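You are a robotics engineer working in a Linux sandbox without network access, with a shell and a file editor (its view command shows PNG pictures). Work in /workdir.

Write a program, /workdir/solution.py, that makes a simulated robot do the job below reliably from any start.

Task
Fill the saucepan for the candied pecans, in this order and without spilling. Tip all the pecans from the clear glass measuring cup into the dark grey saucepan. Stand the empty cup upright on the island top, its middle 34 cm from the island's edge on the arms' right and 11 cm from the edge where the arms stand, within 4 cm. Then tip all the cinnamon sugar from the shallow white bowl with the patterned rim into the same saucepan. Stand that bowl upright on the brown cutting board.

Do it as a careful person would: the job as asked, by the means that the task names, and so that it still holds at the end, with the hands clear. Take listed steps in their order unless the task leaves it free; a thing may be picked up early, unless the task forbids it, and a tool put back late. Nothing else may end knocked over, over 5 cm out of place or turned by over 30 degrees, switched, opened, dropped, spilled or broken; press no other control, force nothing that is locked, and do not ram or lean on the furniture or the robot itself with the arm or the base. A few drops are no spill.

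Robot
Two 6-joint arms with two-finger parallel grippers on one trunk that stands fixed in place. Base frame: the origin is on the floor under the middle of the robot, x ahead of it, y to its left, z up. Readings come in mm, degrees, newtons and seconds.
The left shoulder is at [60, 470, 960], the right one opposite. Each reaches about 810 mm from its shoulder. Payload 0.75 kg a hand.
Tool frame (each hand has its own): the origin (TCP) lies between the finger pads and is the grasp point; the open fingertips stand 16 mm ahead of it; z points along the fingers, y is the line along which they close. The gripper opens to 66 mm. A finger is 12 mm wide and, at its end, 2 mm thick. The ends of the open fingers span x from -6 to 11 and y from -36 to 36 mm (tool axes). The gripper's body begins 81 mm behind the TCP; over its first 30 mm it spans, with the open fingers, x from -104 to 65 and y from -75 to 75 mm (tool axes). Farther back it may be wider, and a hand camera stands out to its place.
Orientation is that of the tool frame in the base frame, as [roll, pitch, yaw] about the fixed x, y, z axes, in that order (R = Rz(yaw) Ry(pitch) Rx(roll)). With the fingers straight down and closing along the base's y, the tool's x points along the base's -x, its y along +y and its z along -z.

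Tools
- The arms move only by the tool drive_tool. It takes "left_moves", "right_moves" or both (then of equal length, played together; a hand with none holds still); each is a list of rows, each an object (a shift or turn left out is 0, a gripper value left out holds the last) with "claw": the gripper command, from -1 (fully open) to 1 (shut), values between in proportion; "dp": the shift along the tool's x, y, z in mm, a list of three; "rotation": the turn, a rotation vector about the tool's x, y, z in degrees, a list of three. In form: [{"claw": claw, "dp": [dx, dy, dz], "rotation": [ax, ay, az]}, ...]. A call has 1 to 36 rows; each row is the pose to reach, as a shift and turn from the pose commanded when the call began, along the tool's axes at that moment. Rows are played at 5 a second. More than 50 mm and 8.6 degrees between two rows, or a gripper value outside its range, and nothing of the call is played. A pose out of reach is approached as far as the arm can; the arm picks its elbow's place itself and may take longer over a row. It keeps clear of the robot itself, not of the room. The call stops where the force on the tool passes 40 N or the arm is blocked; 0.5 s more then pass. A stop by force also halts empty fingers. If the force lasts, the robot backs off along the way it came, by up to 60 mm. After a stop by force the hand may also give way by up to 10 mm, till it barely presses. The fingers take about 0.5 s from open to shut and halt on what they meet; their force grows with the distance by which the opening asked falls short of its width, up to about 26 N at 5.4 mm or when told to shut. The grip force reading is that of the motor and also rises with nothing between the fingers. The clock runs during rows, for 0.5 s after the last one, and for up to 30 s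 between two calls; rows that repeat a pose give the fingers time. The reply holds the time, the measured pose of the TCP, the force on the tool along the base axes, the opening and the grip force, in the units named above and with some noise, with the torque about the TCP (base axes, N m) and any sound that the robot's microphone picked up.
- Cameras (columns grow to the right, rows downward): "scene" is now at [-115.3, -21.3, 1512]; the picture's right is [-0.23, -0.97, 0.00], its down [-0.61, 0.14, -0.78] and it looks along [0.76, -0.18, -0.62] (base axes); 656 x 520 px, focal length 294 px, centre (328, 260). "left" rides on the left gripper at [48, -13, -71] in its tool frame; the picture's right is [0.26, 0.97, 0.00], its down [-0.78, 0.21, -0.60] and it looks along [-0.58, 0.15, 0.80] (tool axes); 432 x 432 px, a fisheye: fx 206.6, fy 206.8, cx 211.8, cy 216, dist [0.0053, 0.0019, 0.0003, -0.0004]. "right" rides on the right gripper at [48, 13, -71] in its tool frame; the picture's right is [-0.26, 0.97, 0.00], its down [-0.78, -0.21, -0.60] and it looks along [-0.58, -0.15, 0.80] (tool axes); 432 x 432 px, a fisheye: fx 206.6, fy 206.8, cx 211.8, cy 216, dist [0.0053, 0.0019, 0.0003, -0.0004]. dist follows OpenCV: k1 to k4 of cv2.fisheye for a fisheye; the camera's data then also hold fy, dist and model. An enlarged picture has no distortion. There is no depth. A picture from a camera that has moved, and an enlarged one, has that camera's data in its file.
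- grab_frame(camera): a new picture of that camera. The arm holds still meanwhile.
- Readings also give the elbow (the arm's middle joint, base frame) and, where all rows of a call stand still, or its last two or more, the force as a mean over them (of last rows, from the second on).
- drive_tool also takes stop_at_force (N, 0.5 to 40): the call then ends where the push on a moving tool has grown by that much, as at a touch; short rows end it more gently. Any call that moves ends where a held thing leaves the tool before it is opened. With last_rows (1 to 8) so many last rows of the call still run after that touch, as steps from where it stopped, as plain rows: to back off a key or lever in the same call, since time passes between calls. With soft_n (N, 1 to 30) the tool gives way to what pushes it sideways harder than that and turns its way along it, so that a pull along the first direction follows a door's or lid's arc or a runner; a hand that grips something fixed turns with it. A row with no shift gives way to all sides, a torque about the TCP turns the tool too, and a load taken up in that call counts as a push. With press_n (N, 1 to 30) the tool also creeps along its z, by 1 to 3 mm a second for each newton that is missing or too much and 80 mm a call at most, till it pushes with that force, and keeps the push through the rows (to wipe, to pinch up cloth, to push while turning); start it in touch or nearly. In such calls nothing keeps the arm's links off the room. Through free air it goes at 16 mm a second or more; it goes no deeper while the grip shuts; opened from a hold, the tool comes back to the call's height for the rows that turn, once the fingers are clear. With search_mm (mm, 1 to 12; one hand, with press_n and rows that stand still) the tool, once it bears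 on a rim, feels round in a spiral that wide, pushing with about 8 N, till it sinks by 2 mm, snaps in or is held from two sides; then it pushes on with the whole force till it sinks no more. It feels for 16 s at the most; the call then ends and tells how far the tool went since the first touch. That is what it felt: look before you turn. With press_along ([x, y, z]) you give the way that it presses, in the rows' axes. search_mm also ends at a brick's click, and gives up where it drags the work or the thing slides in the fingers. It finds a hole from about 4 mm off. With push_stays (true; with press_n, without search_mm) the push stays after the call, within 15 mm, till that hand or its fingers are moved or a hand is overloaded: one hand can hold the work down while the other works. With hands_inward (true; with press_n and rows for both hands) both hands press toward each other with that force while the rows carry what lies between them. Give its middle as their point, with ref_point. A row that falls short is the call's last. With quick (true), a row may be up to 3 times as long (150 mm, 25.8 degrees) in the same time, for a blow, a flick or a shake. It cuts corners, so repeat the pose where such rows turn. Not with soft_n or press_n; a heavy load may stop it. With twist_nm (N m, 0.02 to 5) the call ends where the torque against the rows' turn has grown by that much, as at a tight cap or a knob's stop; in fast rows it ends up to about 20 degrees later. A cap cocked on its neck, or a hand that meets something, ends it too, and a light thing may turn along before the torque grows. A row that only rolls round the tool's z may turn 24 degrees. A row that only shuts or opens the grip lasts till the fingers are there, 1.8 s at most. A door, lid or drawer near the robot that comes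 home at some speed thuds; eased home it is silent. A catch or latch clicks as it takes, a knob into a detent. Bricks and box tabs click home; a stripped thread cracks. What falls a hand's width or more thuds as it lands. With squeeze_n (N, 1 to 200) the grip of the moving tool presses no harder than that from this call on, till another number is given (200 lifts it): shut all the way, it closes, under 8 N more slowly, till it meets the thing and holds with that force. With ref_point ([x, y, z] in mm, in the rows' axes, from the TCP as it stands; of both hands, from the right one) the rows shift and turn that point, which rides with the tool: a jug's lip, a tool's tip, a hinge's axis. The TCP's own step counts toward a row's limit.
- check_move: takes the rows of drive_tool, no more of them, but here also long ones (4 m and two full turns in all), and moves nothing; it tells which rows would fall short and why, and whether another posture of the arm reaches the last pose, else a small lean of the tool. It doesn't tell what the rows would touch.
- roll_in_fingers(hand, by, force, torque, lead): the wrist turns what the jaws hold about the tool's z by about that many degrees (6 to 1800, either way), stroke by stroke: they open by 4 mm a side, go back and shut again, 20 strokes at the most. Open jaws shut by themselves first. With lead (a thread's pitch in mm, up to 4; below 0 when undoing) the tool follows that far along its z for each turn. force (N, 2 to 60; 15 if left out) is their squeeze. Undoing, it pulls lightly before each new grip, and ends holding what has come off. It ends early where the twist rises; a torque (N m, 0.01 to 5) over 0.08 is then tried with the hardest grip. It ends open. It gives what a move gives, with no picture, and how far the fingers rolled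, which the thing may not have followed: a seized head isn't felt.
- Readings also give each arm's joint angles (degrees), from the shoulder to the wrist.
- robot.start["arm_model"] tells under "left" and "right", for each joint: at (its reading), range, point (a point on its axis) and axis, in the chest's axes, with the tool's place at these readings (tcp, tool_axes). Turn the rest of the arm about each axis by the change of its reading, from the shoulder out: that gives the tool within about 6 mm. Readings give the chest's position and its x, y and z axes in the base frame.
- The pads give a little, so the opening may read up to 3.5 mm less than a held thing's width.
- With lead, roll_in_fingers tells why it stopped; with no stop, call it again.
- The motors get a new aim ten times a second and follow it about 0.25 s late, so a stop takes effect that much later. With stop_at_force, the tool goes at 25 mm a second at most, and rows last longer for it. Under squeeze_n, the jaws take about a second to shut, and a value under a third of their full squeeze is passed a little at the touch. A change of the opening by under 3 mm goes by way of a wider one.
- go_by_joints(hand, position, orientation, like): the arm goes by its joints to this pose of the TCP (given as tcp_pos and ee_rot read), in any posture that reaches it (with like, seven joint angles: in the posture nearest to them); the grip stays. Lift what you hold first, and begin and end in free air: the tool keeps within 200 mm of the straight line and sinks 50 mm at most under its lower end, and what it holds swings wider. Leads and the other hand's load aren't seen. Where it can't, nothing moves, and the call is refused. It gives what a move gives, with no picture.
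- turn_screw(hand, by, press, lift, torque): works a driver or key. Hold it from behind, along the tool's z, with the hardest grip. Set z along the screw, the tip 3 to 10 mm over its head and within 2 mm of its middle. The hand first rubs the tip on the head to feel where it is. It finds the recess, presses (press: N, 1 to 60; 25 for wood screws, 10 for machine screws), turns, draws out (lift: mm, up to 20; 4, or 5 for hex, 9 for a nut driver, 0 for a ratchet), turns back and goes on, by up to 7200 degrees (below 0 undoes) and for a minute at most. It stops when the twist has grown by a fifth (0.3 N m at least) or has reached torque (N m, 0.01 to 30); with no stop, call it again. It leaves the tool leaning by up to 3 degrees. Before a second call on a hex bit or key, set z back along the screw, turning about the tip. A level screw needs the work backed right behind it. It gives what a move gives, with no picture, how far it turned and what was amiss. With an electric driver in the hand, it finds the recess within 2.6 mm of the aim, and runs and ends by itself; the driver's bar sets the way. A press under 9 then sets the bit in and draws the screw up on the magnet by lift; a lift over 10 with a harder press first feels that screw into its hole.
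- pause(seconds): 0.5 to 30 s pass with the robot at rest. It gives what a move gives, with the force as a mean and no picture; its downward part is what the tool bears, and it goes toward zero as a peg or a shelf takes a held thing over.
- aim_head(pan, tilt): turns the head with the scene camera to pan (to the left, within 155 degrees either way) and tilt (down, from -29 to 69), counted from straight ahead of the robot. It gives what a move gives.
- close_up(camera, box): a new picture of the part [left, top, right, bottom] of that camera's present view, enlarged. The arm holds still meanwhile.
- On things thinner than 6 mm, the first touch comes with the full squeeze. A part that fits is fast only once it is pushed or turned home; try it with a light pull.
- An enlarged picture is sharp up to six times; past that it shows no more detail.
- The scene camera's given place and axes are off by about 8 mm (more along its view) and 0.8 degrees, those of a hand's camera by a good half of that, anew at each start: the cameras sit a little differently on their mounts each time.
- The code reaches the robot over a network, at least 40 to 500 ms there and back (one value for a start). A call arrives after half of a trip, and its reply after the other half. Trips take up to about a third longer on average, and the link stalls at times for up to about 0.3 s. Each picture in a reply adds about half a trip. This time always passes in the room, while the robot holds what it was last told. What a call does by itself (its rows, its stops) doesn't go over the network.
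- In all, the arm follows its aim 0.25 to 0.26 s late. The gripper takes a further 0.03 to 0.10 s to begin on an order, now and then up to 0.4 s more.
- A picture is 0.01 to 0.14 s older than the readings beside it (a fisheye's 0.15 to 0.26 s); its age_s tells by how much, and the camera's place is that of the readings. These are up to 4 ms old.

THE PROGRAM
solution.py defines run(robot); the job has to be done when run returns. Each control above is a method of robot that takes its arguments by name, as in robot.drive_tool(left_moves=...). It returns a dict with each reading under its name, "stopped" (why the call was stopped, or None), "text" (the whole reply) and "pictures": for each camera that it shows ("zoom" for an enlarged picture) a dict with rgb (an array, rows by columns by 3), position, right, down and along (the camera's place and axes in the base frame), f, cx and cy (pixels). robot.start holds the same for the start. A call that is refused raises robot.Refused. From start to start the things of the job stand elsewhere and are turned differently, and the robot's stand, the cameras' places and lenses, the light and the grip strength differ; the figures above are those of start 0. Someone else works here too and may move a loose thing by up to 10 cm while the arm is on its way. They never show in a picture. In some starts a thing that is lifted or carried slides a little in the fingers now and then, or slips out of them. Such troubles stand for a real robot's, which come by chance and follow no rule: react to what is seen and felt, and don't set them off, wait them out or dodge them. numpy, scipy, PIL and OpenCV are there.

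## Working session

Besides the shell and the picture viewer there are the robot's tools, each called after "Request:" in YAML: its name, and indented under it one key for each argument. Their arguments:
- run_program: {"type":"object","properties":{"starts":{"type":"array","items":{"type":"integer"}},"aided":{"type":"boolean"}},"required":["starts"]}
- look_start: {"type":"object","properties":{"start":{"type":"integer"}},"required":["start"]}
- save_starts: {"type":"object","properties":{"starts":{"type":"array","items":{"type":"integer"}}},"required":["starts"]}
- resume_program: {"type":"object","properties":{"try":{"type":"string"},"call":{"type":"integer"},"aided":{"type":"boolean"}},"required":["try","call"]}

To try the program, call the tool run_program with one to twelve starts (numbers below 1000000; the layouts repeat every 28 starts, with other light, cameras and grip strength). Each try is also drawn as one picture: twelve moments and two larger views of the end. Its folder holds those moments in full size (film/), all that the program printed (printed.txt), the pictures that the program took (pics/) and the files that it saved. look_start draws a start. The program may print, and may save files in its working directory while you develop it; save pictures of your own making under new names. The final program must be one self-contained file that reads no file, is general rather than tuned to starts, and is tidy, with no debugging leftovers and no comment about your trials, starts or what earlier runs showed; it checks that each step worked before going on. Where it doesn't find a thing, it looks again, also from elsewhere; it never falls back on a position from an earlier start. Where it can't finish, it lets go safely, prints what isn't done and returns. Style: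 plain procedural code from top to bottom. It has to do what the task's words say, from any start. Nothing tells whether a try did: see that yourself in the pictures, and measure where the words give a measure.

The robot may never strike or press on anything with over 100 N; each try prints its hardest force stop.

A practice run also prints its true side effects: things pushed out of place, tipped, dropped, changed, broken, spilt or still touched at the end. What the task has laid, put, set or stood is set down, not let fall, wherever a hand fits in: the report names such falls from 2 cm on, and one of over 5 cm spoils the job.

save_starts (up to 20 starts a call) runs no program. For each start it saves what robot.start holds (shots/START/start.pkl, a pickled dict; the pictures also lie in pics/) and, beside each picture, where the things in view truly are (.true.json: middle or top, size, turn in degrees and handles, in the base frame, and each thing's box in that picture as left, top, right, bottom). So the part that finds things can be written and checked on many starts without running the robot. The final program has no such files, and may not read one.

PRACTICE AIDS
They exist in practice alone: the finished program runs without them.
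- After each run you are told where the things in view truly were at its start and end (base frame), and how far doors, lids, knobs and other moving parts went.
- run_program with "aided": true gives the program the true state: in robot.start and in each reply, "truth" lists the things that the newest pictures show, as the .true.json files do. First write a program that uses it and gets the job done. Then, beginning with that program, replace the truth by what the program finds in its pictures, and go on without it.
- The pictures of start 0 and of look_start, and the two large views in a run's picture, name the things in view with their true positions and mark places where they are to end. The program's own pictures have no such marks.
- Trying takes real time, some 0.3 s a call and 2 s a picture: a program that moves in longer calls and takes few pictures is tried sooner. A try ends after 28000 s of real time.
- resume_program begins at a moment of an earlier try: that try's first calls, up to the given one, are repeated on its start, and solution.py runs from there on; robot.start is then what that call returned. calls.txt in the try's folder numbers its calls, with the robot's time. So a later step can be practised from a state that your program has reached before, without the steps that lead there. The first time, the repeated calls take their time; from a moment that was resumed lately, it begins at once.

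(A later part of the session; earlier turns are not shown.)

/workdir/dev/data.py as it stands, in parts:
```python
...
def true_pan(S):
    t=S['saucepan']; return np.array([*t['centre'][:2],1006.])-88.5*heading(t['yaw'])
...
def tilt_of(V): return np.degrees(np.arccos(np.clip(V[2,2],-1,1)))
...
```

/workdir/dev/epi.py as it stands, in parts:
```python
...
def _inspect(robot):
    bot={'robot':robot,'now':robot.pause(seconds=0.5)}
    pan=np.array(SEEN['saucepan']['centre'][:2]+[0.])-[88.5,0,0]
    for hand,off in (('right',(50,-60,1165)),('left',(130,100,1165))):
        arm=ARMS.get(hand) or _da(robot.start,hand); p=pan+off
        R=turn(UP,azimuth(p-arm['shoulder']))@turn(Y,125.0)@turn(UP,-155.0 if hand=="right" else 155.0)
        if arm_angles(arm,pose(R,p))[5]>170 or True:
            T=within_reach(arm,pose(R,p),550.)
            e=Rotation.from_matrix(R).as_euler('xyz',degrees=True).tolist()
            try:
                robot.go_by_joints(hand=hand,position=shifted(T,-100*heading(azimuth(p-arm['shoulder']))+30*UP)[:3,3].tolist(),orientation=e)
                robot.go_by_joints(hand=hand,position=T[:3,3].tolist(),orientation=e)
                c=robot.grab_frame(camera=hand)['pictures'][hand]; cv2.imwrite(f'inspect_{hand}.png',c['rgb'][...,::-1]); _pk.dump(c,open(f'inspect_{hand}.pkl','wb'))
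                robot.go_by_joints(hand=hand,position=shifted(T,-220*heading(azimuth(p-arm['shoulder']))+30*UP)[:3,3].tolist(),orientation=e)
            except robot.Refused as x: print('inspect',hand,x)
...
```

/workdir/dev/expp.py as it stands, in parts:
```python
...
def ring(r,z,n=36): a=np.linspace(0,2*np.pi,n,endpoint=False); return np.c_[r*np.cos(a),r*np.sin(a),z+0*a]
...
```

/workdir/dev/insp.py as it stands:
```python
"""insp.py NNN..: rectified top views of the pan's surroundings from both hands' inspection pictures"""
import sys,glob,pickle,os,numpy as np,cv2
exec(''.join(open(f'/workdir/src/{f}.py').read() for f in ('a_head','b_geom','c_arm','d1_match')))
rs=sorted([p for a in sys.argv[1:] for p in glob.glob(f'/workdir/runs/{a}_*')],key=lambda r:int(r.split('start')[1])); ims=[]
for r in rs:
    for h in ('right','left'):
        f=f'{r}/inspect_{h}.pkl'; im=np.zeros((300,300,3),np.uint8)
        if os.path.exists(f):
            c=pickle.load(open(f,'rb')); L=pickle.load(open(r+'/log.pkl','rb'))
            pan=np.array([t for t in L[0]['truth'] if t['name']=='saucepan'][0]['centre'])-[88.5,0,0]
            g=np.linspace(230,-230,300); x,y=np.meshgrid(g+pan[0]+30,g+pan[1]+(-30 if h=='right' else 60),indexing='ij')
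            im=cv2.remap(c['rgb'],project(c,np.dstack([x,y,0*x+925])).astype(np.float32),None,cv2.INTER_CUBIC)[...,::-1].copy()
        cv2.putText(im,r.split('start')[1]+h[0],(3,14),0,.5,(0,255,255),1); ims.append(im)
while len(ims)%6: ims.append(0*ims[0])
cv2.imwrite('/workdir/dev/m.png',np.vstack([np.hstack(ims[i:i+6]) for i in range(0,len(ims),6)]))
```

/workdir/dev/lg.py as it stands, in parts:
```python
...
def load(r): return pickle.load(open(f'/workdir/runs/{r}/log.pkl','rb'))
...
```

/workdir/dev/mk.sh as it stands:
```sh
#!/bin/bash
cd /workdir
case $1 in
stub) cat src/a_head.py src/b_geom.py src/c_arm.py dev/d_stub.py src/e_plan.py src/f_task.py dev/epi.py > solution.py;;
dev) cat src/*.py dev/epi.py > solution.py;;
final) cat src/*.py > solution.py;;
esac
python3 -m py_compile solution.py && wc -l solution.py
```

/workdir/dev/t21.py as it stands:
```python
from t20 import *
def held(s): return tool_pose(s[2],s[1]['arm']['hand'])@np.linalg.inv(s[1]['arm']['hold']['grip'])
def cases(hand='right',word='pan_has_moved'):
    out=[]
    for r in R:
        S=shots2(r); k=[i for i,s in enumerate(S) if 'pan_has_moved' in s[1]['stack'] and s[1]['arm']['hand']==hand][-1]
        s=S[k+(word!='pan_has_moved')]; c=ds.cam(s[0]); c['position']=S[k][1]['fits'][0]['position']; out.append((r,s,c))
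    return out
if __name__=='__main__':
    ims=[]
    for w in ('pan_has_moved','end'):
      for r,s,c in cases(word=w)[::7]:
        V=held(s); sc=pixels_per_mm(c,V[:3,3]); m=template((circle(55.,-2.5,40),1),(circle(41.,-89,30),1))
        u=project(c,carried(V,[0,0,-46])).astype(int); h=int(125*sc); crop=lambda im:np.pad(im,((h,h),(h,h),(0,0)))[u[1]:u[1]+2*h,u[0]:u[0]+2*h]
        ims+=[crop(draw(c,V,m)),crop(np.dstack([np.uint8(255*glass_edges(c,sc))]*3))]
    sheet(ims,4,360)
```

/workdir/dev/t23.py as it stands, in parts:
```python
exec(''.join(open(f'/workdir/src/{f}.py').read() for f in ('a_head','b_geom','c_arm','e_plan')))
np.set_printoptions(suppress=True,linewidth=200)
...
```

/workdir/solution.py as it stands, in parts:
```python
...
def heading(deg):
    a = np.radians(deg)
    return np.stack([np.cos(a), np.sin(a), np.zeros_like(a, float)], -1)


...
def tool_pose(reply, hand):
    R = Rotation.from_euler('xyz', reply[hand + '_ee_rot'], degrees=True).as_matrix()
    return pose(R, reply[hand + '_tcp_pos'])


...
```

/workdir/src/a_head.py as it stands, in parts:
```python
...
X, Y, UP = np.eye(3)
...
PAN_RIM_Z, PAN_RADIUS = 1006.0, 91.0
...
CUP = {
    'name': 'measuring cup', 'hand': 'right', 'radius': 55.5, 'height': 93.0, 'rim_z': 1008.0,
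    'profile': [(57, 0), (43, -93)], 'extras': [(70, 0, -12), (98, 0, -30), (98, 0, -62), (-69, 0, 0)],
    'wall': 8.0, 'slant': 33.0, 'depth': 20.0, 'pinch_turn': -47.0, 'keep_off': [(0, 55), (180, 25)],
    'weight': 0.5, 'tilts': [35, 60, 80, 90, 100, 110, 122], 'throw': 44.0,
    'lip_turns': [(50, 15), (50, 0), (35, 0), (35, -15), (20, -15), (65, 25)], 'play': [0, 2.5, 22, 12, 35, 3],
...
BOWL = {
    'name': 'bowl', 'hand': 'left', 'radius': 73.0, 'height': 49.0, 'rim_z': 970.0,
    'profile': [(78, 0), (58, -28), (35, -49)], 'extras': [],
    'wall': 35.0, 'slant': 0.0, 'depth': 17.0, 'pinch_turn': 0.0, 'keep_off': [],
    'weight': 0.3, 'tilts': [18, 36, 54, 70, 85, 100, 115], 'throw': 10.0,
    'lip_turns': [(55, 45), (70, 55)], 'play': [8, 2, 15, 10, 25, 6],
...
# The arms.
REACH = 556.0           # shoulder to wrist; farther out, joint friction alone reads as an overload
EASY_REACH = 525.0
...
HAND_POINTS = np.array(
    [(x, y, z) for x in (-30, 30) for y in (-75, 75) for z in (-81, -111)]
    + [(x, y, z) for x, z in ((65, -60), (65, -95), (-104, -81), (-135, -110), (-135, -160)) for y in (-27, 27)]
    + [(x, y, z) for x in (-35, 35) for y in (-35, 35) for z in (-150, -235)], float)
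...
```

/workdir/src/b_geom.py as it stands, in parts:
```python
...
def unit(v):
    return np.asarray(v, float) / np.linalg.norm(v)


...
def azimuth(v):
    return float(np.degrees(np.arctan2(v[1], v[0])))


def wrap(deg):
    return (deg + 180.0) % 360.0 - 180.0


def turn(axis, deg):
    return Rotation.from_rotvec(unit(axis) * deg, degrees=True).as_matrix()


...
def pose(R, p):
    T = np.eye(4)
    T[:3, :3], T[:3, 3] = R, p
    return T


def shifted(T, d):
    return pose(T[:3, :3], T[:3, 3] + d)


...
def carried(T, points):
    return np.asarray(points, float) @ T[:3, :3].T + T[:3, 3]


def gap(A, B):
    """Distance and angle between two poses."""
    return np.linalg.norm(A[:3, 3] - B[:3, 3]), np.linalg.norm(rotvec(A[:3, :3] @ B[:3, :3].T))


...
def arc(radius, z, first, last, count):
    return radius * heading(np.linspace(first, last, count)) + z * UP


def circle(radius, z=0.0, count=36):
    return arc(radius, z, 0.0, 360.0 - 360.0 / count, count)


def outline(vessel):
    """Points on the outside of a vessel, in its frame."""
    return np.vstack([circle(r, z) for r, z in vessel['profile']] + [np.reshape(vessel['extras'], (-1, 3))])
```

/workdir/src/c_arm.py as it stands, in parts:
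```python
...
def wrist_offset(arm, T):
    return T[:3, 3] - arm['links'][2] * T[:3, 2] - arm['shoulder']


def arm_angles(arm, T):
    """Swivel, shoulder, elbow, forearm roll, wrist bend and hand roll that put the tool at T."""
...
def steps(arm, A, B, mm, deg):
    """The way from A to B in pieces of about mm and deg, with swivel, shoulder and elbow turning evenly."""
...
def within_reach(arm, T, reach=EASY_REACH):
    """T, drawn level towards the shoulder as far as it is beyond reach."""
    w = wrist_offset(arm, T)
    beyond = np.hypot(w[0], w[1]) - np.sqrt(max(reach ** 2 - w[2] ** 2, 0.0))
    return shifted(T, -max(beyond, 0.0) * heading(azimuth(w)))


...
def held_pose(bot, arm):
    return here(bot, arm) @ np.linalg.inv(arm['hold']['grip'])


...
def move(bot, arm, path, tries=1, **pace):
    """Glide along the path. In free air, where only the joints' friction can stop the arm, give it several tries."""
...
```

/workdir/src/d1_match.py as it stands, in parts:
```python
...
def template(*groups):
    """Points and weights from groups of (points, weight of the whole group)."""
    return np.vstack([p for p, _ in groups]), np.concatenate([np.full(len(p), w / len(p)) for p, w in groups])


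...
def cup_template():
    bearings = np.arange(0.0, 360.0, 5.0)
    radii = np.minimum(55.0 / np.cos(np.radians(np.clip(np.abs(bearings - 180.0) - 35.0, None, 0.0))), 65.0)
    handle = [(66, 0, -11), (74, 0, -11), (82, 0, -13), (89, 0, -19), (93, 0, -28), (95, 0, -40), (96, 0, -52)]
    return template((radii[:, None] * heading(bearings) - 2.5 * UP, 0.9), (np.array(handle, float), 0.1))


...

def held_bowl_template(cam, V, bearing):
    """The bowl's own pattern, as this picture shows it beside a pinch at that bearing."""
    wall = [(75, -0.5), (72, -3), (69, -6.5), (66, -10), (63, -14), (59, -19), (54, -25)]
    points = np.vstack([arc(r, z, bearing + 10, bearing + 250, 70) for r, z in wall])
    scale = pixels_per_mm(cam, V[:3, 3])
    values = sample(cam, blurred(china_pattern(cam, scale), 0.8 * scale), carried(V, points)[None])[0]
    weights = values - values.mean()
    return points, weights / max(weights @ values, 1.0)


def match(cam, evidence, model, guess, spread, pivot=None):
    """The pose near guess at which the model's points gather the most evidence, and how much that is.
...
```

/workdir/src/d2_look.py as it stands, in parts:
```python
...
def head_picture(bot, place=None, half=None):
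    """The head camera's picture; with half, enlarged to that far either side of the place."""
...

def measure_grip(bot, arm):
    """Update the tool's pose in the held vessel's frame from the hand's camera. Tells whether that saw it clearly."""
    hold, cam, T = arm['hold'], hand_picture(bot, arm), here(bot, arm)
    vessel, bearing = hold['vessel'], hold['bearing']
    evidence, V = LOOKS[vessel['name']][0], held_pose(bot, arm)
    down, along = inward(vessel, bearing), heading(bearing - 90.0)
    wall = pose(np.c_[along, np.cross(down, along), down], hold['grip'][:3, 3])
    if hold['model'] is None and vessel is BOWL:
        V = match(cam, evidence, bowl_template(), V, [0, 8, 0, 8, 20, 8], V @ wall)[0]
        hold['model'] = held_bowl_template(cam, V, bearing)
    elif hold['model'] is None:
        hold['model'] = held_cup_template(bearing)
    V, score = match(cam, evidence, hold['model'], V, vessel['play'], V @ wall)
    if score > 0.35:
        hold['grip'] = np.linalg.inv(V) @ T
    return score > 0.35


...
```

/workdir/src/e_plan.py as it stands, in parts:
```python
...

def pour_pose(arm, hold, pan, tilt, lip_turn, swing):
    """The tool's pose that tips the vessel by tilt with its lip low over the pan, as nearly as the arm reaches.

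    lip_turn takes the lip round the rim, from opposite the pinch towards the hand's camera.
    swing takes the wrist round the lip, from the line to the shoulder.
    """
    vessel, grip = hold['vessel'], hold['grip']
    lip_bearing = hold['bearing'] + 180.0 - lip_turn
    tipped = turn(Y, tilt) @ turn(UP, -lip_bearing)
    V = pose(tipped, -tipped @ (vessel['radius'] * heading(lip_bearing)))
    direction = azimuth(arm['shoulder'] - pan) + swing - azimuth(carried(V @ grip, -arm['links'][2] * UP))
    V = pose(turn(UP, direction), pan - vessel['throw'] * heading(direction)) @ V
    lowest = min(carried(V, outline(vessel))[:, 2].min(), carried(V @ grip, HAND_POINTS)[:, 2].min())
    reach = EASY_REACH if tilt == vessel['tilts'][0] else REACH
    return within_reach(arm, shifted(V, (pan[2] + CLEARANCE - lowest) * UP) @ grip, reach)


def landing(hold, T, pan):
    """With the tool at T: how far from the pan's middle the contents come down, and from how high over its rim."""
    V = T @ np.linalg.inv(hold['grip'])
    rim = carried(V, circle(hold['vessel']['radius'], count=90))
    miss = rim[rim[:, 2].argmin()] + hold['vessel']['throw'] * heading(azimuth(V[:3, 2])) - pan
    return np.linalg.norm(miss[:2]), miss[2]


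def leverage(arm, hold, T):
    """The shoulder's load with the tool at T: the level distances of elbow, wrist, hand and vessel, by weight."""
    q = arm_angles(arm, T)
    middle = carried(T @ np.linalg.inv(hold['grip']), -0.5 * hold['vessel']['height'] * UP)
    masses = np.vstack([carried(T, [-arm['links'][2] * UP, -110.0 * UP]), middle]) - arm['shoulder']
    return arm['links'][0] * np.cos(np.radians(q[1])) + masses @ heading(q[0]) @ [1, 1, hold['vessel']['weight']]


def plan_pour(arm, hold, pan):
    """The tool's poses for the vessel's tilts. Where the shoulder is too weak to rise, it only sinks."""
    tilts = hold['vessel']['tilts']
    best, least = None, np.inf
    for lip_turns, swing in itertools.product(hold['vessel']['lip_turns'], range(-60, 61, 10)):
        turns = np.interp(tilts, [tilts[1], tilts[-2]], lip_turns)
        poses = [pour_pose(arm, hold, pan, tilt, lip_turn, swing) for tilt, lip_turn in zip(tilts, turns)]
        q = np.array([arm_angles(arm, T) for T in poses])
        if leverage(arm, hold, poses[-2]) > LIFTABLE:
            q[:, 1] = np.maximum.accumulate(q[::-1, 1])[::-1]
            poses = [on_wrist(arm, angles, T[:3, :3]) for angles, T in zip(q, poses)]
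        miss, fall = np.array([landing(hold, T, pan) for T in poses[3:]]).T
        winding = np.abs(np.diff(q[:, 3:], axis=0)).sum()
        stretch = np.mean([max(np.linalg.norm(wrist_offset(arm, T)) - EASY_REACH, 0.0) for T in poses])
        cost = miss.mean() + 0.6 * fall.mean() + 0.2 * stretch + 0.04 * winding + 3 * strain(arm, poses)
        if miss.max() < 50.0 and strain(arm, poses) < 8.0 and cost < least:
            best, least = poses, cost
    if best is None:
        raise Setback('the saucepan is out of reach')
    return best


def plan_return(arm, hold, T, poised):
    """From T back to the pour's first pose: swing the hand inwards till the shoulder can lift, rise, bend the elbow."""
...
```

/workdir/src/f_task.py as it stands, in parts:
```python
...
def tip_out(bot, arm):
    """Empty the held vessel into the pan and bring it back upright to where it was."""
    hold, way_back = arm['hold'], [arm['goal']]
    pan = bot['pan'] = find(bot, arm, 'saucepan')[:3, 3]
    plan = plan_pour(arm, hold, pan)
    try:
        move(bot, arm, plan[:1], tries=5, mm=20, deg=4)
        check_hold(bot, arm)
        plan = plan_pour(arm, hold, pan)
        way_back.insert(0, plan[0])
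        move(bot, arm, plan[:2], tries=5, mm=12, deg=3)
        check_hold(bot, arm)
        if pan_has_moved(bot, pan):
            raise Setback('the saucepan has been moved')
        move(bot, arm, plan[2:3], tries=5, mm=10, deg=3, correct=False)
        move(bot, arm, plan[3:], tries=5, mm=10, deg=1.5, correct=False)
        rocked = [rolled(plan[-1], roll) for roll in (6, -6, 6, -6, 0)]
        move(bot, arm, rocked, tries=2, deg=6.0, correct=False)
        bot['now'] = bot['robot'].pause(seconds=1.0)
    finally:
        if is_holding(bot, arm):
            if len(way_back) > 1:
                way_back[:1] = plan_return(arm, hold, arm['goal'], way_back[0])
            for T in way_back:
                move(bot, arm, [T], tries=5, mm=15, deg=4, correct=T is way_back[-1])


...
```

View /workdir/dev/m.png

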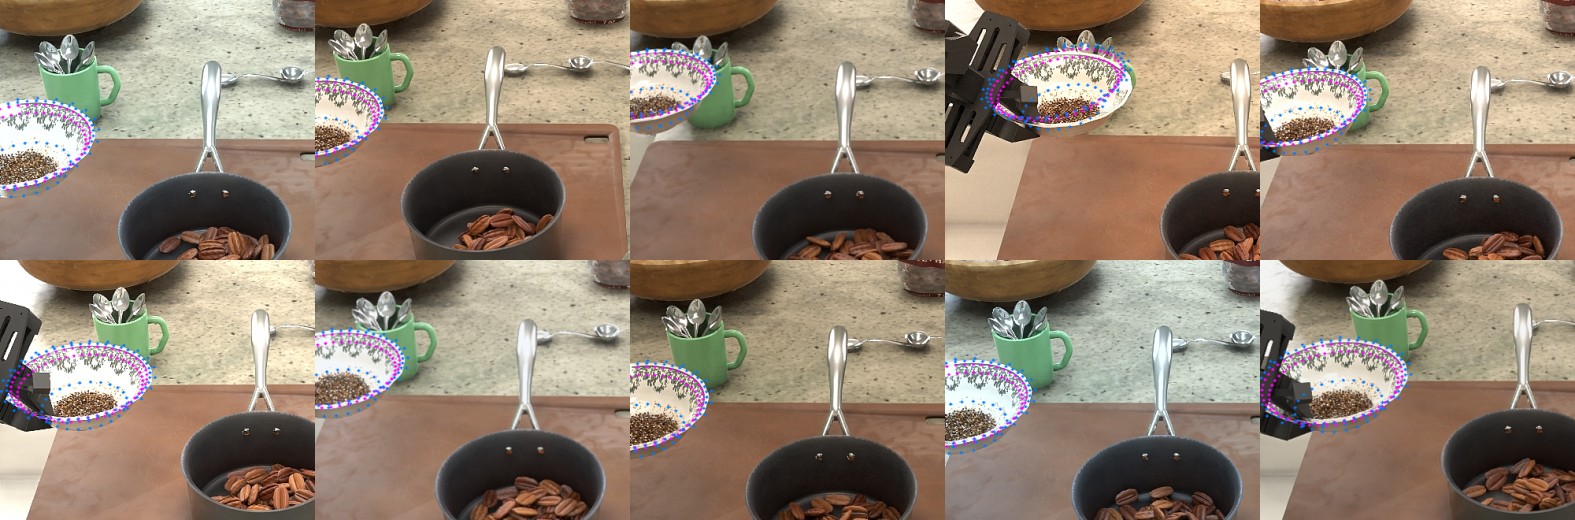

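```bash
cd /workdir; cp -r src dev/src_032; python3 - <<'E'
import re
def sub(f,a,b):
    s=open(f).read(); assert s.count(a)==1,(f,a,s.count(a)); open(f,'w').write(s.replace(a,b))
f='src/a_head.py'
sub(f,"'profile': [(57, 0), (43, -93)],","'profile': [(57, 0), (50, -46), (43, -93)],")
sub(f,"""'weight': 0.5, 'tilts': [35, 60, 80, 90, 100, 110, 122], 'throw': 44.0,""","""'weight': 0.5, 'throw': 36.0, 'pace': 0.6,
    'tilts': [35, 60, 80, 92, 106, 119, 130], 'dips': [0, 0, 0.5, 0.8, 1, 1, 0.5],""")
sub(f,"""'weight': 0.3, 'tilts': [18, 36, 54, 70, 85, 100, 115], 'throw': 10.0,""","""'weight': 0.3, 'throw': 10.0, 'pace': 1.5,
    'tilts': [18, 36, 50, 64, 82, 100, 115], 'dips': [0] * 7,""")
f='src/e_plan.py'
sub(f,'''def pour_pose(arm, hold, pan, tilt, lip_turn, swing):
    """The tool's pose that tips the vessel by tilt with its lip low over the pan, as nearly as the arm reaches.

''','''def pour_pose(arm, hold, pan, tilt, dip, lip_turn, swing):
    """The tool's pose that tips the vessel by tilt with its lip low over the pan, as nearly as the arm reaches.

    dip (0 to 1) gives up some of the clearance, and more of it for what is well inside or outside the pan's rim.
''')
sub(f,'''    lowest = min(carried(V, outline(vessel))[:, 2].min(), carried(V @ grip, HAND_POINTS)[:, 2].min())
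''','''    points = np.vstack([carried(V, outline(vessel)), carried(V @ grip, HAND_POINTS)])
    off_rim = np.abs(np.linalg.norm((points - pan)[:, :2], axis=1) - PAN_RADIUS)
    lowest = (points[:, 2] + dip * np.interp(off_rim, [15.0, 55.0], [14.0, 40.0])).min()
''')
sub(f,'''    tilts = hold['vessel']['tilts']
''','''    tilts, dips = hold['vessel']['tilts'], hold['vessel']['dips']
''')
sub(f,'''        poses = [pour_pose(arm, hold, pan, tilt, lip_turn, swing) for tilt, lip_turn in zip(tilts, turns)]
''','''        poses = [pour_pose(arm, hold, pan, *stage, swing) for stage in zip(tilts, dips, turns)]
''')
sub(f,"0.6 * fall.mean()","0.8 * fall[:-1].mean()")
E
cat > dev/lip.py <<'E'
exec(''.join(open(f'/workdir/src/{f}.py').read() for f in ('a_head','b_geom','c_arm','e_plan')))
import sys,pickle,glob
np.set_printoptions(suppress=True,linewidth=200)
if len(sys.argv)>1: exec(sys.argv[1])
L=pickle.load(open('/workdir/runs/030_start70/log.pkl','rb')); H=[d['arm']['hold'] for d in L if d['call']=='pause' and d['arm']['hold']]
for v,h in ((CUP,H[0]),(BOWL,H[1])):
  for sh in ((0,0),(0,-100),(50,50),(0,50),(50,-50))+(((70,60),(20,-20),(-25,25)) if v is CUP else ()):
        arm={'shoulder':np.array([60,470 if v is BOWL else -470,960.]),'links':[305.8,300,199.7]}; pan=np.array([460+sh[0],47+sh[1],1006.])
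        hold=dict(h,vessel=v)
        plan=plan_pour(arm,hold,pan); s=''; q=np.array([arm_angles(arm,T) for T in plan])
        for T,t in list(zip(plan,v['tilts']))[2:]:
            V=T@np.linalg.inv(hold['grip']); rim=carried(V,circle(v['radius'],count=90)); lip=rim[rim[:,2].argmin()]
            d=azimuth(V[:3,2]); l=turn(UP,-d)@(lip-pan)
            s+=' %s'%(str(l.round().astype(int).tolist()).replace(' ',''))
        print(v['name'][:4],sh,s,'dir %d lt %d'%(d,wrap(hold['bearing']+180-4*rim[:,2].argmin())),'d',max(np.linalg.norm(wrist_offset(arm,T)) for T in plan).round(),'lev',leverage(arm,hold,plan[-2]).round(),'sh',q[:,1].round().astype(int),'end',q[-1,3:].round(),'low',carried(plan[-1],HAND_POINTS)[:,2].min().round()-1006)
E
python3 dev/lip.py
```

```text
meas (0, 0)  [-36,-2,20] [-36,0,6] [-36,-1,-4] [-36,1,9] [-36,1,39] dir -62 lt -1 d 556.0 lev 1618.0 sh [62 46 44 44 44 44 44] end [131.  60. -18.] low 4.0
meas (0, -100)  [-36,-1,19] [-36,1,6] [-36,1,-8] [-36,-2,-1] [-36,-2,47] dir -86 lt -13 d 525.0 lev 1349.0 sh [65 63 62 62 61 61 62] end [140.  53. -20.] low 4.0
meas (50, 50)  [-25,-32,20] [-27,-19,6] [-32,-7,6] [-35,-1,16] [-36,1,39] dir -82 lt -1 d 556.0 lev 1772.0 sh [62 46 41 39 38 38 38] end [155.  40. -41.] low 4.0
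meas (0, 50)  [-39,-30,20] [-36,-20,6] [-35,-8,-8] [-35,-2,7] [-36,1,39] dir -59 lt -1 d 556.0 lev 1742.0 sh [62 46 41 39 36 35 35] end [128.  55. -12.] low 4.0
meas (50, -50)  [-36,-2,20] [-36,0,6] [-36,0,-8] [-36,1,7] [-36,1,39] dir -88 lt -1 d 539.0 lev 1536.0 sh [62 50 51 51 51 52 52] end [158.  51. -46.] low 4.0
meas (70, 60)  [-18,-51,20] [-19,-37,6] [-23,-21,-8] [-27,-10,7] [-32,-4,39] dir -83 lt -1 d 556.0 lev 1799.0 sh [62 46 41 39 36 35 34] end [154.  38. -40.] low 4.0
meas (20, -20)  [-36,-2,20] [-36,0,6] [-36,-1,-4] [-36,1,9] [-36,1,39] dir -64 lt -1 d 556.0 lev 1609.0 sh [62 46 45 44 44 44 44] end [131.  61. -18.] low 4.0
meas (-25, 25)  [-36,-2,20] [-36,0,6] [-36,-1,-3] [-36,0,9] [-36,1,39] dir -59 lt -1 d 556.0 lev 1635.0 sh [62 46 43 43 43 43 43] end [131.  60. -17.] low 4.0
bowl (0, 0)  [-10,-2,31] [-10,-1,28] [-10,-1,29] [-10,-1,29] [-10,-1,29] dir -164 lt 56 d 536.0 lev 1135.0 sh [65 61 60 62 66 69 69] end [108.  59. -75.] low 52.0
bowl (0, -100)  [-20,-39,31] [-10,-29,28] [-10,-1,29] [-10,-1,29] [-10,-1,29] dir 179 lt 56 d 556.0 lev 1335.0 sh [64 55 55 54 53 59 61] end [117.  42. -78.] low 52.0
bowl (50, 50)  [-10,-2,31] [-10,-1,28] [-10,-1,29] [-10,-1,29] [-10,-1,29] dir -157 lt 56 d 538.0 lev 1142.0 sh [64 61 60 61 65 69 69] end [108.  59. -75.] low 52.0
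bowl (0, 50)  [-10,-2,31] [-10,-1,28] [-10,-1,29] [-10,-1,29] [-10,-1,29] dir -151 lt 56 d 521.0 lev 1087.0 sh [67 65 64 65 68 70 69] end [100.  72. -71.] low 52.0
bowl (50, -50)  [-19,-34,31] [-10,-24,28] [-10,-1,29] [-10,-1,29] [-10,-1,29] dir -174 lt 56 d 556.0 lev 1317.0 sh [64 55 55 54 54 60 62] end [117.  43. -79.] low 52.0
```

```bash
cd /workdir; cat > dev/clr.py <<'E'
exec(''.join(open(f'/workdir/src/{f}.py').read() for f in ('a_head','b_geom','c_arm','e_plan')))
import sys,pickle
np.set_printoptions(suppress=True,linewidth=200)
if len(sys.argv)>1: exec(sys.argv[1])
L=pickle.load(open('/workdir/runs/030_start70/log.pkl','rb')); H=[d['arm']['hold'] for d in L if d['call']=='pause' and d['arm']['hold']]
def dense(P): return np.vstack([np.linspace(a,b,9) for a,b in itertools.combinations(P,2)])
parts={'rail':dense(HAND_POINTS[:8]),'cam':dense(HAND_POINTS[8:12]),'stalk':dense(HAND_POINTS[12:18]),'wrist':dense(HAND_POINTS[18:])}
cup=np.vstack([circle(57-14*s,-93*s,72) for s in np.linspace(0,1,12)]+[[(-69,0,0)]])
def dist(P,pan):
    d=P-pan; ring=np.hypot(np.hypot(d[:,0],d[:,1])-90,np.maximum(d[:,2],0))
    t=np.clip(d[:,0],90,268); hd=np.sqrt((d[:,0]-t)**2+np.maximum(abs(d[:,1])-12,0)**2+np.maximum(d[:,2]-np.interp(t,[90,160,268],[-5,30,49]),0)**2)
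    return min(ring.min(),hd.min())
for sh in ((0,0),(0,-100),(50,50),(0,50),(50,-50),(70,60)):
    arm={'shoulder':np.array([60,-470,960.]),'links':[305.8,300,199.7]}; pan=np.array([460+sh[0],47+sh[1],1006.]); hold=dict(H[0],vessel=CUP)
    plan=plan_pour(arm,hold,pan); way=plan+plan_return(arm,hold,plan[-1],plan[0]); out=[]
    for A,B in zip(way,way[1:]):
        D={k:min(dist(carried(T,P),pan) for T in steps(arm,A,B,8,2)) for k,P in dict(parts,cup=carried(np.linalg.inv(hold['grip']),cup)).items()}
        k=min(D,key=D.get); out.append('%s %d'%(k,D[k]))
    lips=[]
    for T in plan[3:]:
        lips.append(int(landing(hold,T,pan)[1]))
    print(sh,' | '.join(out),'lip',lips,'swing',round(gap(way[6],way[7])[1]))
E
python3 dev/clr.py; python3 dev/clr.py "CUP['tilts'][-2:]=[118,128];CUP['dips'][-1]=0.4"
```

```text
(0, 0) cup 35 | cup 17 | cup 14 | cup 14 | rail 12 | rail 13 | stalk 15 | stalk 21 | stalk 52 | cup 66 lip [5, -4, 9, 39] swing 30
(0, -100) cup 30 | cup 16 | cup 13 | cup 13 | rail 10 | rail 14 | rail 34 | rail 41 | cup 29 | cup 29 lip [5, -8, -1, 46] swing 0
(50, 50) cup 33 | cup 16 | cup 15 | cup 16 | rail 19 | rail 18 | stalk 4 | stalk 12 | stalk 45 | cup 74 lip [5, 5, 16, 39] swing 80
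(0, 50) cup 41 | cup 17 | cup 13 | cup 13 | rail 10 | rail 11 | stalk 4 | stalk 19 | stalk 48 | cup 91 lip [5, -7, 7, 39] swing 70
(50, -50) cup 33 | cup 17 | cup 14 | cup 13 | rail 10 | rail 11 | rail 19 | rail 25 | cup 36 | cup 36 lip [5, -7, 7, 39] swing 0
(70, 60) cup 36 | cup 16 | cup 10 | cup 10 | rail 13 | rail 14 | stalk 4 | stalk 11 | stalk 48 | cup 87 lip [5, -7, 7, 39] swing 80
(0, 0) cup 35 | cup 17 | cup 14 | cup 14 | rail 13 | rail 14 | stalk 18 | stalk 24 | stalk 56 | cup 66 lip [5, -2, 8, 35] swing 30
(0, -100) cup 30 | cup 16 | cup 13 | cup 13 | rail 10 | rail 14 | rail 35 | rail 42 | cup 29 | cup 29 lip [5, -8, -3, 43] swing 0
(50, 50) cup 33 | cup 16 | cup 15 | cup 16 | rail 21 | rail 19 | stalk 8 | stalk 16 | stalk 50 | cup 74 lip [5, 4, 16, 35] swing 80
(0, 50) cup 41 | cup 17 | cup 13 | cup 13 | rail 10 | rail 11 | stalk 8 | stalk 23 | stalk 53 | cup 91 lip [5, -8, 5, 35] swing 70
(50, -50) cup 33 | cup 17 | cup 14 | cup 13 | rail 10 | rail 11 | rail 19 | rail 25 | cup 36 | cup 36 lip [5, -8, 5, 35] swing 0
(70, 60) cup 36 | cup 16 | cup 10 | cup 10 | rail 13 | rail 14 | stalk 8 | stalk 15 | stalk 52 | cup 87 lip [5, -8, 5, 35] swing 80
```

```bash
cd /workdir; python3 - <<'E'
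def sub(f,a,b):
    s=open(f).read(); assert s.count(a)==1,(f,a,s.count(a)); open(f,'w').write(s.replace(a,b))
sub('src/a_head.py',"[35, 60, 80, 92, 106, 119, 130], 'dips': [0, 0, 0.5, 0.8, 1, 1, 0.5]","[35, 60, 80, 92, 106, 118, 128], 'dips': [0, 0, 0.5, 0.8, 1, 1, 0.3]")
sub('src/e_plan.py',"[14.0, 40.0]","[14.0, 36.0]")
sub('src/d1_match.py','''def held_bowl_template(''','''def tipped_cup_template(cam, V):
    """The cup's rim and handle, and the outline of its wall and base as this camera sees it from the side."""
    eye = carried(np.linalg.inv(V), cam['position'])
    side, groups = azimuth(eye), []
    base = side if eye[2] > -90.0 else side + 180.0
    for out, weight in ((0.0, 0.55), (7.0, -0.4)):
        walls = [carried(pose(turn(UP, side + s), 0.0), np.linspace((55 + out, 0, -8), (43 + out, 0, -85), 14))
                 for s in (-90, 90)]
        groups.append((np.vstack(walls + [arc(41.0 + out, -90.0 - out, base - 85, base + 85, 18)]), weight))
    return template((cup_template()[0][:72], 0.35), (cup_template()[0][72:], 0.1), *groups)


def held_bowl_template(''')
sub('src/d2_look.py','''def measure_grip(''','''def reading_error(bot, arm, so_far):
    """How far from where the arm's readings put it the head sees the tipped cup. The arm hides a tipped bowl."""
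    if arm['hold']['vessel'] is BOWL:
        return so_far
    V = shifted(held_pose(bot, arm), so_far)
    middle = carried(V, -0.5 * CUP['height'] * UP)
    cam = head_picture(bot, middle, 200.0)
    ray = unit(middle - cam['position'])
    across = unit(np.cross(ray, UP))
    pivot = pose(np.c_[across, np.cross(ray, across), ray], middle)
    seen, score = match(cam, glass_edges, tipped_cup_template(cam, V), V, [40, 40, 0, 7, 7, 10], pivot)
    return so_far + (seen[:3, 3] - V[:3, 3]) * (score > 0.3)


def measure_grip(''')
sub('src/f_task.py','''        move(bot, arm, plan[2:3], tries=5, mm=10, deg=3, correct=False)
        move(bot, arm, plan[3:], tries=5, mm=10, deg=1.5, correct=False)
''','''        error = reading_error(bot, arm, np.zeros(3))
        plan = plan_pour(arm, hold, pan - error)
        move(bot, arm, plan[2:4], tries=5, mm=10, deg=2)
        drift = reading_error(bot, arm, error) - error
        plan = [within_reach(arm, shifted(T, -drift), REACH) for T in plan]
        move(bot, arm, plan[4:], tries=5, mm=10, deg=hold['vessel']['pace'])
''')
E
python3 dev/clr.py; cat > dev/t29.py <<'E'
from t21 import *
for w in ('pan_has_moved','end'):
    E=[]
    for r,s,c in cases(word=w):
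        V=held(s); mid=carried(V,[0,0,-46.5]); ray=unit(mid-c['position']); a=unit(np.cross(ray,UP))
        F,sc=match(c,glass_edges,tipped_cup_template(c,V),V,[40,40,0,7,7,10],pose(np.c_[a,np.cross(ray,a),ray],mid))
        t=s[3]['glass measuring cup']; true=np.array(t['centre'])-true_pan(s[3]); pan=s[4]
        E.append(np.r_[carried(F,[18.5,0,-46.5])-pan-true,tilt_of(F)-t['tilt'],sc])
    E=np.array(E); print(w,E.mean(0).round(2),E.std(0).round(2),E[:,-1].min())
E
cd dev; python3 t29.py
```

```text
(0, 0) cup 35 | cup 18 | cup 16 | cup 17 | rail 16 | rail 18 | stalk 23 | stalk 29 | stalk 60 | cup 66 lip [8, 0, 11, 40] swing 30
(0, -100) cup 30 | cup 16 | cup 13 | cup 13 | rail 10 | rail 15 | rail 40 | rail 47 | cup 29 | cup 29 lip [5, -8, -3, 48] swing 0
(50, 50) cup 33 | cup 16 | cup 15 | cup 16 | rail 24 | rail 24 | stalk 13 | stalk 21 | stalk 55 | cup 74 lip [5, 7, 18, 40] swing 80
(0, 50) cup 41 | cup 17 | cup 13 | cup 13 | rail 11 | rail 13 | stalk 13 | stalk 27 | stalk 58 | cup 91 lip [5, -8, 6, 40] swing 70
(50, -50) cup 33 | cup 17 | cup 14 | cup 13 | rail 10 | rail 12 | rail 24 | rail 31 | cup 36 | cup 36 lip [5, -8, 5, 40] swing 0
(70, 60) cup 36 | cup 16 | cup 10 | cup 10 | rail 13 | rail 15 | stalk 13 | stalk 20 | stalk 57 | cup 87 lip [5, -8, 5, 40] swing 80
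pan_has_moved [ 9.21 -1.95 -3.57 -0.48  0.55] [3.63 3.3  3.53 1.3  0.05] 0.45313562858283796
end [ 3.64 -1.29 -1.02  0.97  0.36] [5.84 3.4  3.52 2.66 0.03] 0.3094125770368976
```

```bash
cd /workdir; python3 - <<'E'
def sub(f,a,b):
    s=open(f).read(); assert s.count(a)==1,(f,a,s.count(a)); open(f,'w').write(s.replace(a,b))
sub('dev/epi.py',"""    for hand,off in (('right',(50""","""    c=robot.close_up(camera='scene',box=[238,190,418,330])['pictures']['zoom']; _pk.dump(c,open('inspect_head.pkl','wb'))
    for hand,off in (('right',(50""")
sub('dev/mk.sh',"final)","cup) cat src/*.py dev/epi.py | sed 's/for vessel in (CUP, BOWL):/for vessel in (CUP,):/' > solution.py;;\nfinal)")
sub('dev/insp.py',"for h in ('right','left'):","for h in ('head','right','left'):")
sub('dev/insp.py',"(-30 if h=='right' else 60)","dict(head=0,right=-30,left=60)[h]")
sub('dev/insp.py',"while len(ims)%6:","ims=[cv2.resize(i,(210,210),interpolation=cv2.INTER_AREA) for i in ims]\nwhile len(ims)%9:")
sub('dev/insp.py',"ims[i:i+6]) for i in range(0,len(ims),6)","ims[i:i+9]) for i in range(0,len(ims),9)")
E
cat > dev/perr.py <<'E'
"""true lip (along pour, across, over rim) and tilt after each call of the cup's pour"""
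import sys,os
args=sys.argv[1:]; sys.argv=['x']
exec(open('/workdir/dev/lg.py').read().split("if __name__")[0])
for r in sorted([os.path.basename(p) for a in args for p in glob.glob(f'/workdir/runs/{a}_*')],key=lambda r:int(r.split('start')[1])):
    L=load(r); S={}; on=False; pans=set(); sc=[]
    for d in L:
        for t in d.get('truth') or []:
            if 'centre' in t: S[t['name']]=t
        if 'saucepan' in S: pans.add((*S['saucepan']['centre'],S['saucepan']['yaw'],S['saucepan']['tilt']))
        if 'pan_has_moved' in d['stack'] and d['arm']['hand']=='right': on=True; seq=[]; sc=[]
        if on and 'reading_error' in d['stack']: sc+=[round(f['score'],2) for f in d['fits']]
        if on and d['call']=='drive_tool' and d['arm']['hold']:
            c=S['glass measuring cup']; tp=np.array([*S['saucepan']['centre'][:2],1006])-[88.5,0,0]
            V=tool_pose(d,'right')@np.linalg.inv(d['arm']['hold']['grip']); az=azimuth(V[:3,2]); tl=np.degrees(np.arccos(V[2,2]))
            R=turn(heading(az+90),c['tilt']-tl)@V[:3,:3]; W=pose(R,np.array(c['centre'])-R@[18.5,0,-46.5]); rim=carried(W,circle(57,count=90)); l=turn(UP,-az)@(rim[rim[:,2].argmin()]-tp)
            seq.append('%d(%d):%d,%d,%d'%(c['tilt'],tl,*l)+('!' if d['stopped'] else ''))
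        if on and d['call']=='pause': on=False
    print(r[9:],' '.join(seq),sc,'PAN MOVED %s'%sorted(pans) if len(pans)>1 else '')
E
dev/mk.sh cup
```

```text
1007 solution.py
```

Request:
run_program:
  starts: [70,60,66,9,76,73]
  aided: true

```text
start 70: the program ran to its end; ended at 103 s after 68 calls; force stops 0; side effects: none; picture: runs/034_start70/film.png
truly, at the start (base frame, mm): glass measuring cup middle [484.0, -179.0, 961.0], turned -75.0 degrees; saucepan middle [548.0, 47.0, 988.0], turned 0.0 degrees; island top middle [940.0, 427.0, 898.0], turned 90.0 degrees; patterned bowl middle [531.0, 266.0, 946.0], turned 6.0 degrees
truly, at the end (base frame, mm): glass measuring cup middle [406.0, -184.0, 961.0], turned -78.0 degrees; saucepan middle [548.0, 47.0, 988.0], turned 0.0 degrees; island top middle [940.0, 427.0, 898.0], turned 90.0 degrees; patterned bowl middle [531.0, 266.0, 946.0], turned 6.0 degrees; cutting board top [572.0, 106.0, 921.0], turned 90.0 degrees; cutting board middle [572.0, 106.0, 918.0], turned 89.0 degrees; sugar spoon middle [656.0, -235.0, 962.0], turned -88.0 degrees; small green bowl middle [656.0, -263.0, 949.0], turned 90.0 degrees; tasting spoon middle [807.0, 259.0, 971.0], turned 101.0 degrees
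truly, parts that move: island top drawer slides from 0 (shut) to 390 (open) mm: 0 at the start, 0 to 0 on the way, 0 at the end
Not done: tip all the cinnamon sugar into the saucepan; stand the bowl on the cutting board.

start 60: the program ran to its end; ended at 113 s after 68 calls; force stops 0; side effects: none; picture: runs/034_start60/film.png
truly, at the start (base frame, mm): glass measuring cup middle [484.0, -279.0, 961.0], turned -75.0 degrees; saucepan middle [548.0, -53.0, 988.0], turned 0.0 degrees; island top middle [940.0, 327.0, 898.0], turned 90.0 degrees; patterned bowl middle [593.0, 147.0, 946.0], turned -76.0 degrees; small green bowl middle [656.0, -363.0, 949.0], turned 90.0 degrees; sugar spoon middle [656.0, -335.0, 962.0], turned -88.0 degrees
truly, at the end (base frame, mm): glass measuring cup middle [406.0, -273.0, 961.0], turned -76.0 degrees; saucepan middle [548.0, -53.0, 988.0], turned 0.0 degrees; island top middle [940.0, 327.0, 898.0], turned 90.0 degrees; patterned bowl middle [593.0, 147.0, 946.0], turned -76.0 degrees; cutting board top [572.0, 6.0, 921.0], turned 90.0 degrees; cutting board middle [572.0, 6.0, 918.0], turned 89.0 degrees; sugar spoon middle [656.0, -335.0, 962.0], turned -88.0 degrees; small green bowl middle [656.0, -363.0, 949.0], turned 90.0 degrees
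truly, parts that move: island top drawer slides from 0 (shut) to 390 (open) mm: 0 at the start, 0 to 0 on the way, 0 at the end
Not done: tip all the cinnamon sugar into the saucepan; stand the bowl on the cutting board.

start 66: the program ran to its end; ended at 224 s after 147 calls; force stops 0; side effects: none; picture: runs/034_start66/film.png
truly, at the start (base frame, mm): glass measuring cup middle [534.0, -129.0, 961.0], turned -75.0 degrees; saucepan middle [598.0, 97.0, 988.0], turned 0.0 degrees; island top middle [990.0, 477.0, 898.0], turned 90.0 degrees; patterned bowl middle [542.0, 282.0, 946.0], turned -179.0 degrees
truly, at the end (base frame, mm): glass measuring cup middle [456.0, -121.0, 962.0], turned -85.0 degrees; saucepan middle [598.0, 97.0, 988.0], turned 0.0 degrees; island top middle [990.0, 477.0, 898.0], turned 90.0 degrees; patterned bowl middle [542.0, 282.0, 946.0], turned -179.0 degrees; cutting board top [622.0, 156.0, 921.0], turned 90.0 degrees; cutting board middle [622.0, 156.0, 918.0], turned 89.0 degrees; small green bowl middle [706.0, -213.0, 949.0], turned 90.0 degrees; sugar spoon middle [706.0, -185.0, 962.0], turned -88.0 degrees
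truly, parts that move: island top drawer slides from 0 (shut) to 390 (open) mm: 0 at the start, 0 to 0 on the way, 0 at the end
Setback: the measuring cup is prying the fingers apart.
Setback: the measuring cup is sliding out of the fingers.
Not done: tip all the cinnamon sugar into the saucepan; stand the bowl on the cutting board.

start 9: the program ran to its end; ended at 123 s after 66 calls; force stops 0; side effects: none; picture: runs/034_start9/film.png
truly, at the start (base frame, mm): glass measuring cup middle [484.0, -179.0, 961.0], turned -75.0 degrees; saucepan middle [548.0, 47.0, 988.0], turned 0.0 degrees; island top middle [940.0, 427.0, 898.0], turned 90.0 degrees; patterned bowl middle [559.0, 261.0, 946.0], turned 175.0 degrees
truly, at the end (base frame, mm): glass measuring cup middle [407.0, -183.0, 961.0], turned -84.0 degrees; saucepan middle [548.0, 47.0, 988.0], turned 0.0 degrees; island top middle [940.0, 427.0, 898.0], turned 90.0 degrees; patterned bowl middle [559.0, 261.0, 946.0], turned 175.0 degrees; cutting board top [572.0, 106.0, 921.0], turned 90.0 degrees; cutting board middle [572.0, 106.0, 918.0], turned 89.0 degrees; sugar spoon middle [656.0, -235.0, 962.0], turned -88.0 degrees; small green bowl middle [656.0, -263.0, 949.0], turned 90.0 degrees; tasting spoon middle [807.0, 259.0, 971.0], turned 101.0 degrees; tasting spoon middle [814.0, 248.0, 972.0], turned -112.0 degrees
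truly, parts that move: island top drawer slides from 0 (shut) to 390 (open) mm: 0 at the start, 0 to 0 on the way, 0 at the end
Not done: tip all the cinnamon sugar into the saucepan; stand the bowl on the cutting board.

start 76: the program ran to its end; ended at 103 s after 68 calls; force stops 0; side effects: none; picture: runs/034_start76/film.png
truly, at the start (base frame, mm): glass measuring cup middle [534.0, -229.0, 961.0], turned -75.0 degrees; saucepan middle [598.0, -3.0, 988.0], turned 0.0 degrees; island top middle [990.0, 377.0, 898.0], turned 90.0 degrees; patterned bowl middle [546.0, 199.0, 946.0], turned -170.0 degrees
truly, at the end (base frame, mm): glass measuring cup middle [458.0, -238.0, 961.0], turned -87.0 degrees; saucepan middle [598.0, -3.0, 988.0], turned 0.0 degrees; island top middle [990.0, 377.0, 898.0], turned 90.0 degrees; patterned bowl middle [546.0, 199.0, 946.0], turned -170.0 degrees; cutting board top [622.0, 56.0, 921.0], turned 90.0 degrees; cutting board middle [622.0, 56.0, 918.0], turned 89.0 degrees; sugar spoon middle [706.0, -285.0, 962.0], turned -88.0 degrees; small green bowl middle [706.0, -313.0, 949.0], turned 90.0 degrees
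truly, parts that move: island top drawer slides from 0 (shut) to 390 (open) mm: 0 at the start, 0 to 0 on the way, 0 at the end
Not done: tip all the cinnamon sugar into the saucepan; stand the bowl on the cutting board.

start 73: the program ran to its end; ended at 120 s after 69 calls; force stops 0; side effects: none; picture: runs/034_start73/film.png
truly, at the start (base frame, mm): glass measuring cup middle [484.0, -129.0, 961.0], turned -75.0 degrees; saucepan middle [548.0, 97.0, 988.0], turned 0.0 degrees; island top middle [940.0, 477.0, 898.0], turned 90.0 degrees; patterned bowl middle [536.0, 299.0, 946.0], turned -169.0 degrees
truly, at the end (base frame, mm): glass measuring cup middle [401.0, -128.0, 961.0], turned -80.0 degrees; saucepan middle [548.0, 97.0, 988.0], turned 0.0 degrees; island top middle [940.0, 477.0, 898.0], turned 90.0 degrees; patterned bowl middle [536.0, 299.0, 946.0], turned -169.0 degrees; cutting board top [572.0, 156.0, 921.0], turned 90.0 degrees; cutting board middle [572.0, 156.0, 918.0], turned 89.0 degrees; small green bowl middle [656.0, -213.0, 949.0], turned 90.0 degrees; sugar spoon middle [656.0, -185.0, 962.0], turned -88.0 degrees
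truly, parts that move: island top drawer slides from 0 (shut) to 390 (open) mm: 0 at the start, 0 to 0 on the way, 0 at the end
Not done: tip all the cinnamon sugar into the saucepan; stand the bowl on the cutting board.
```

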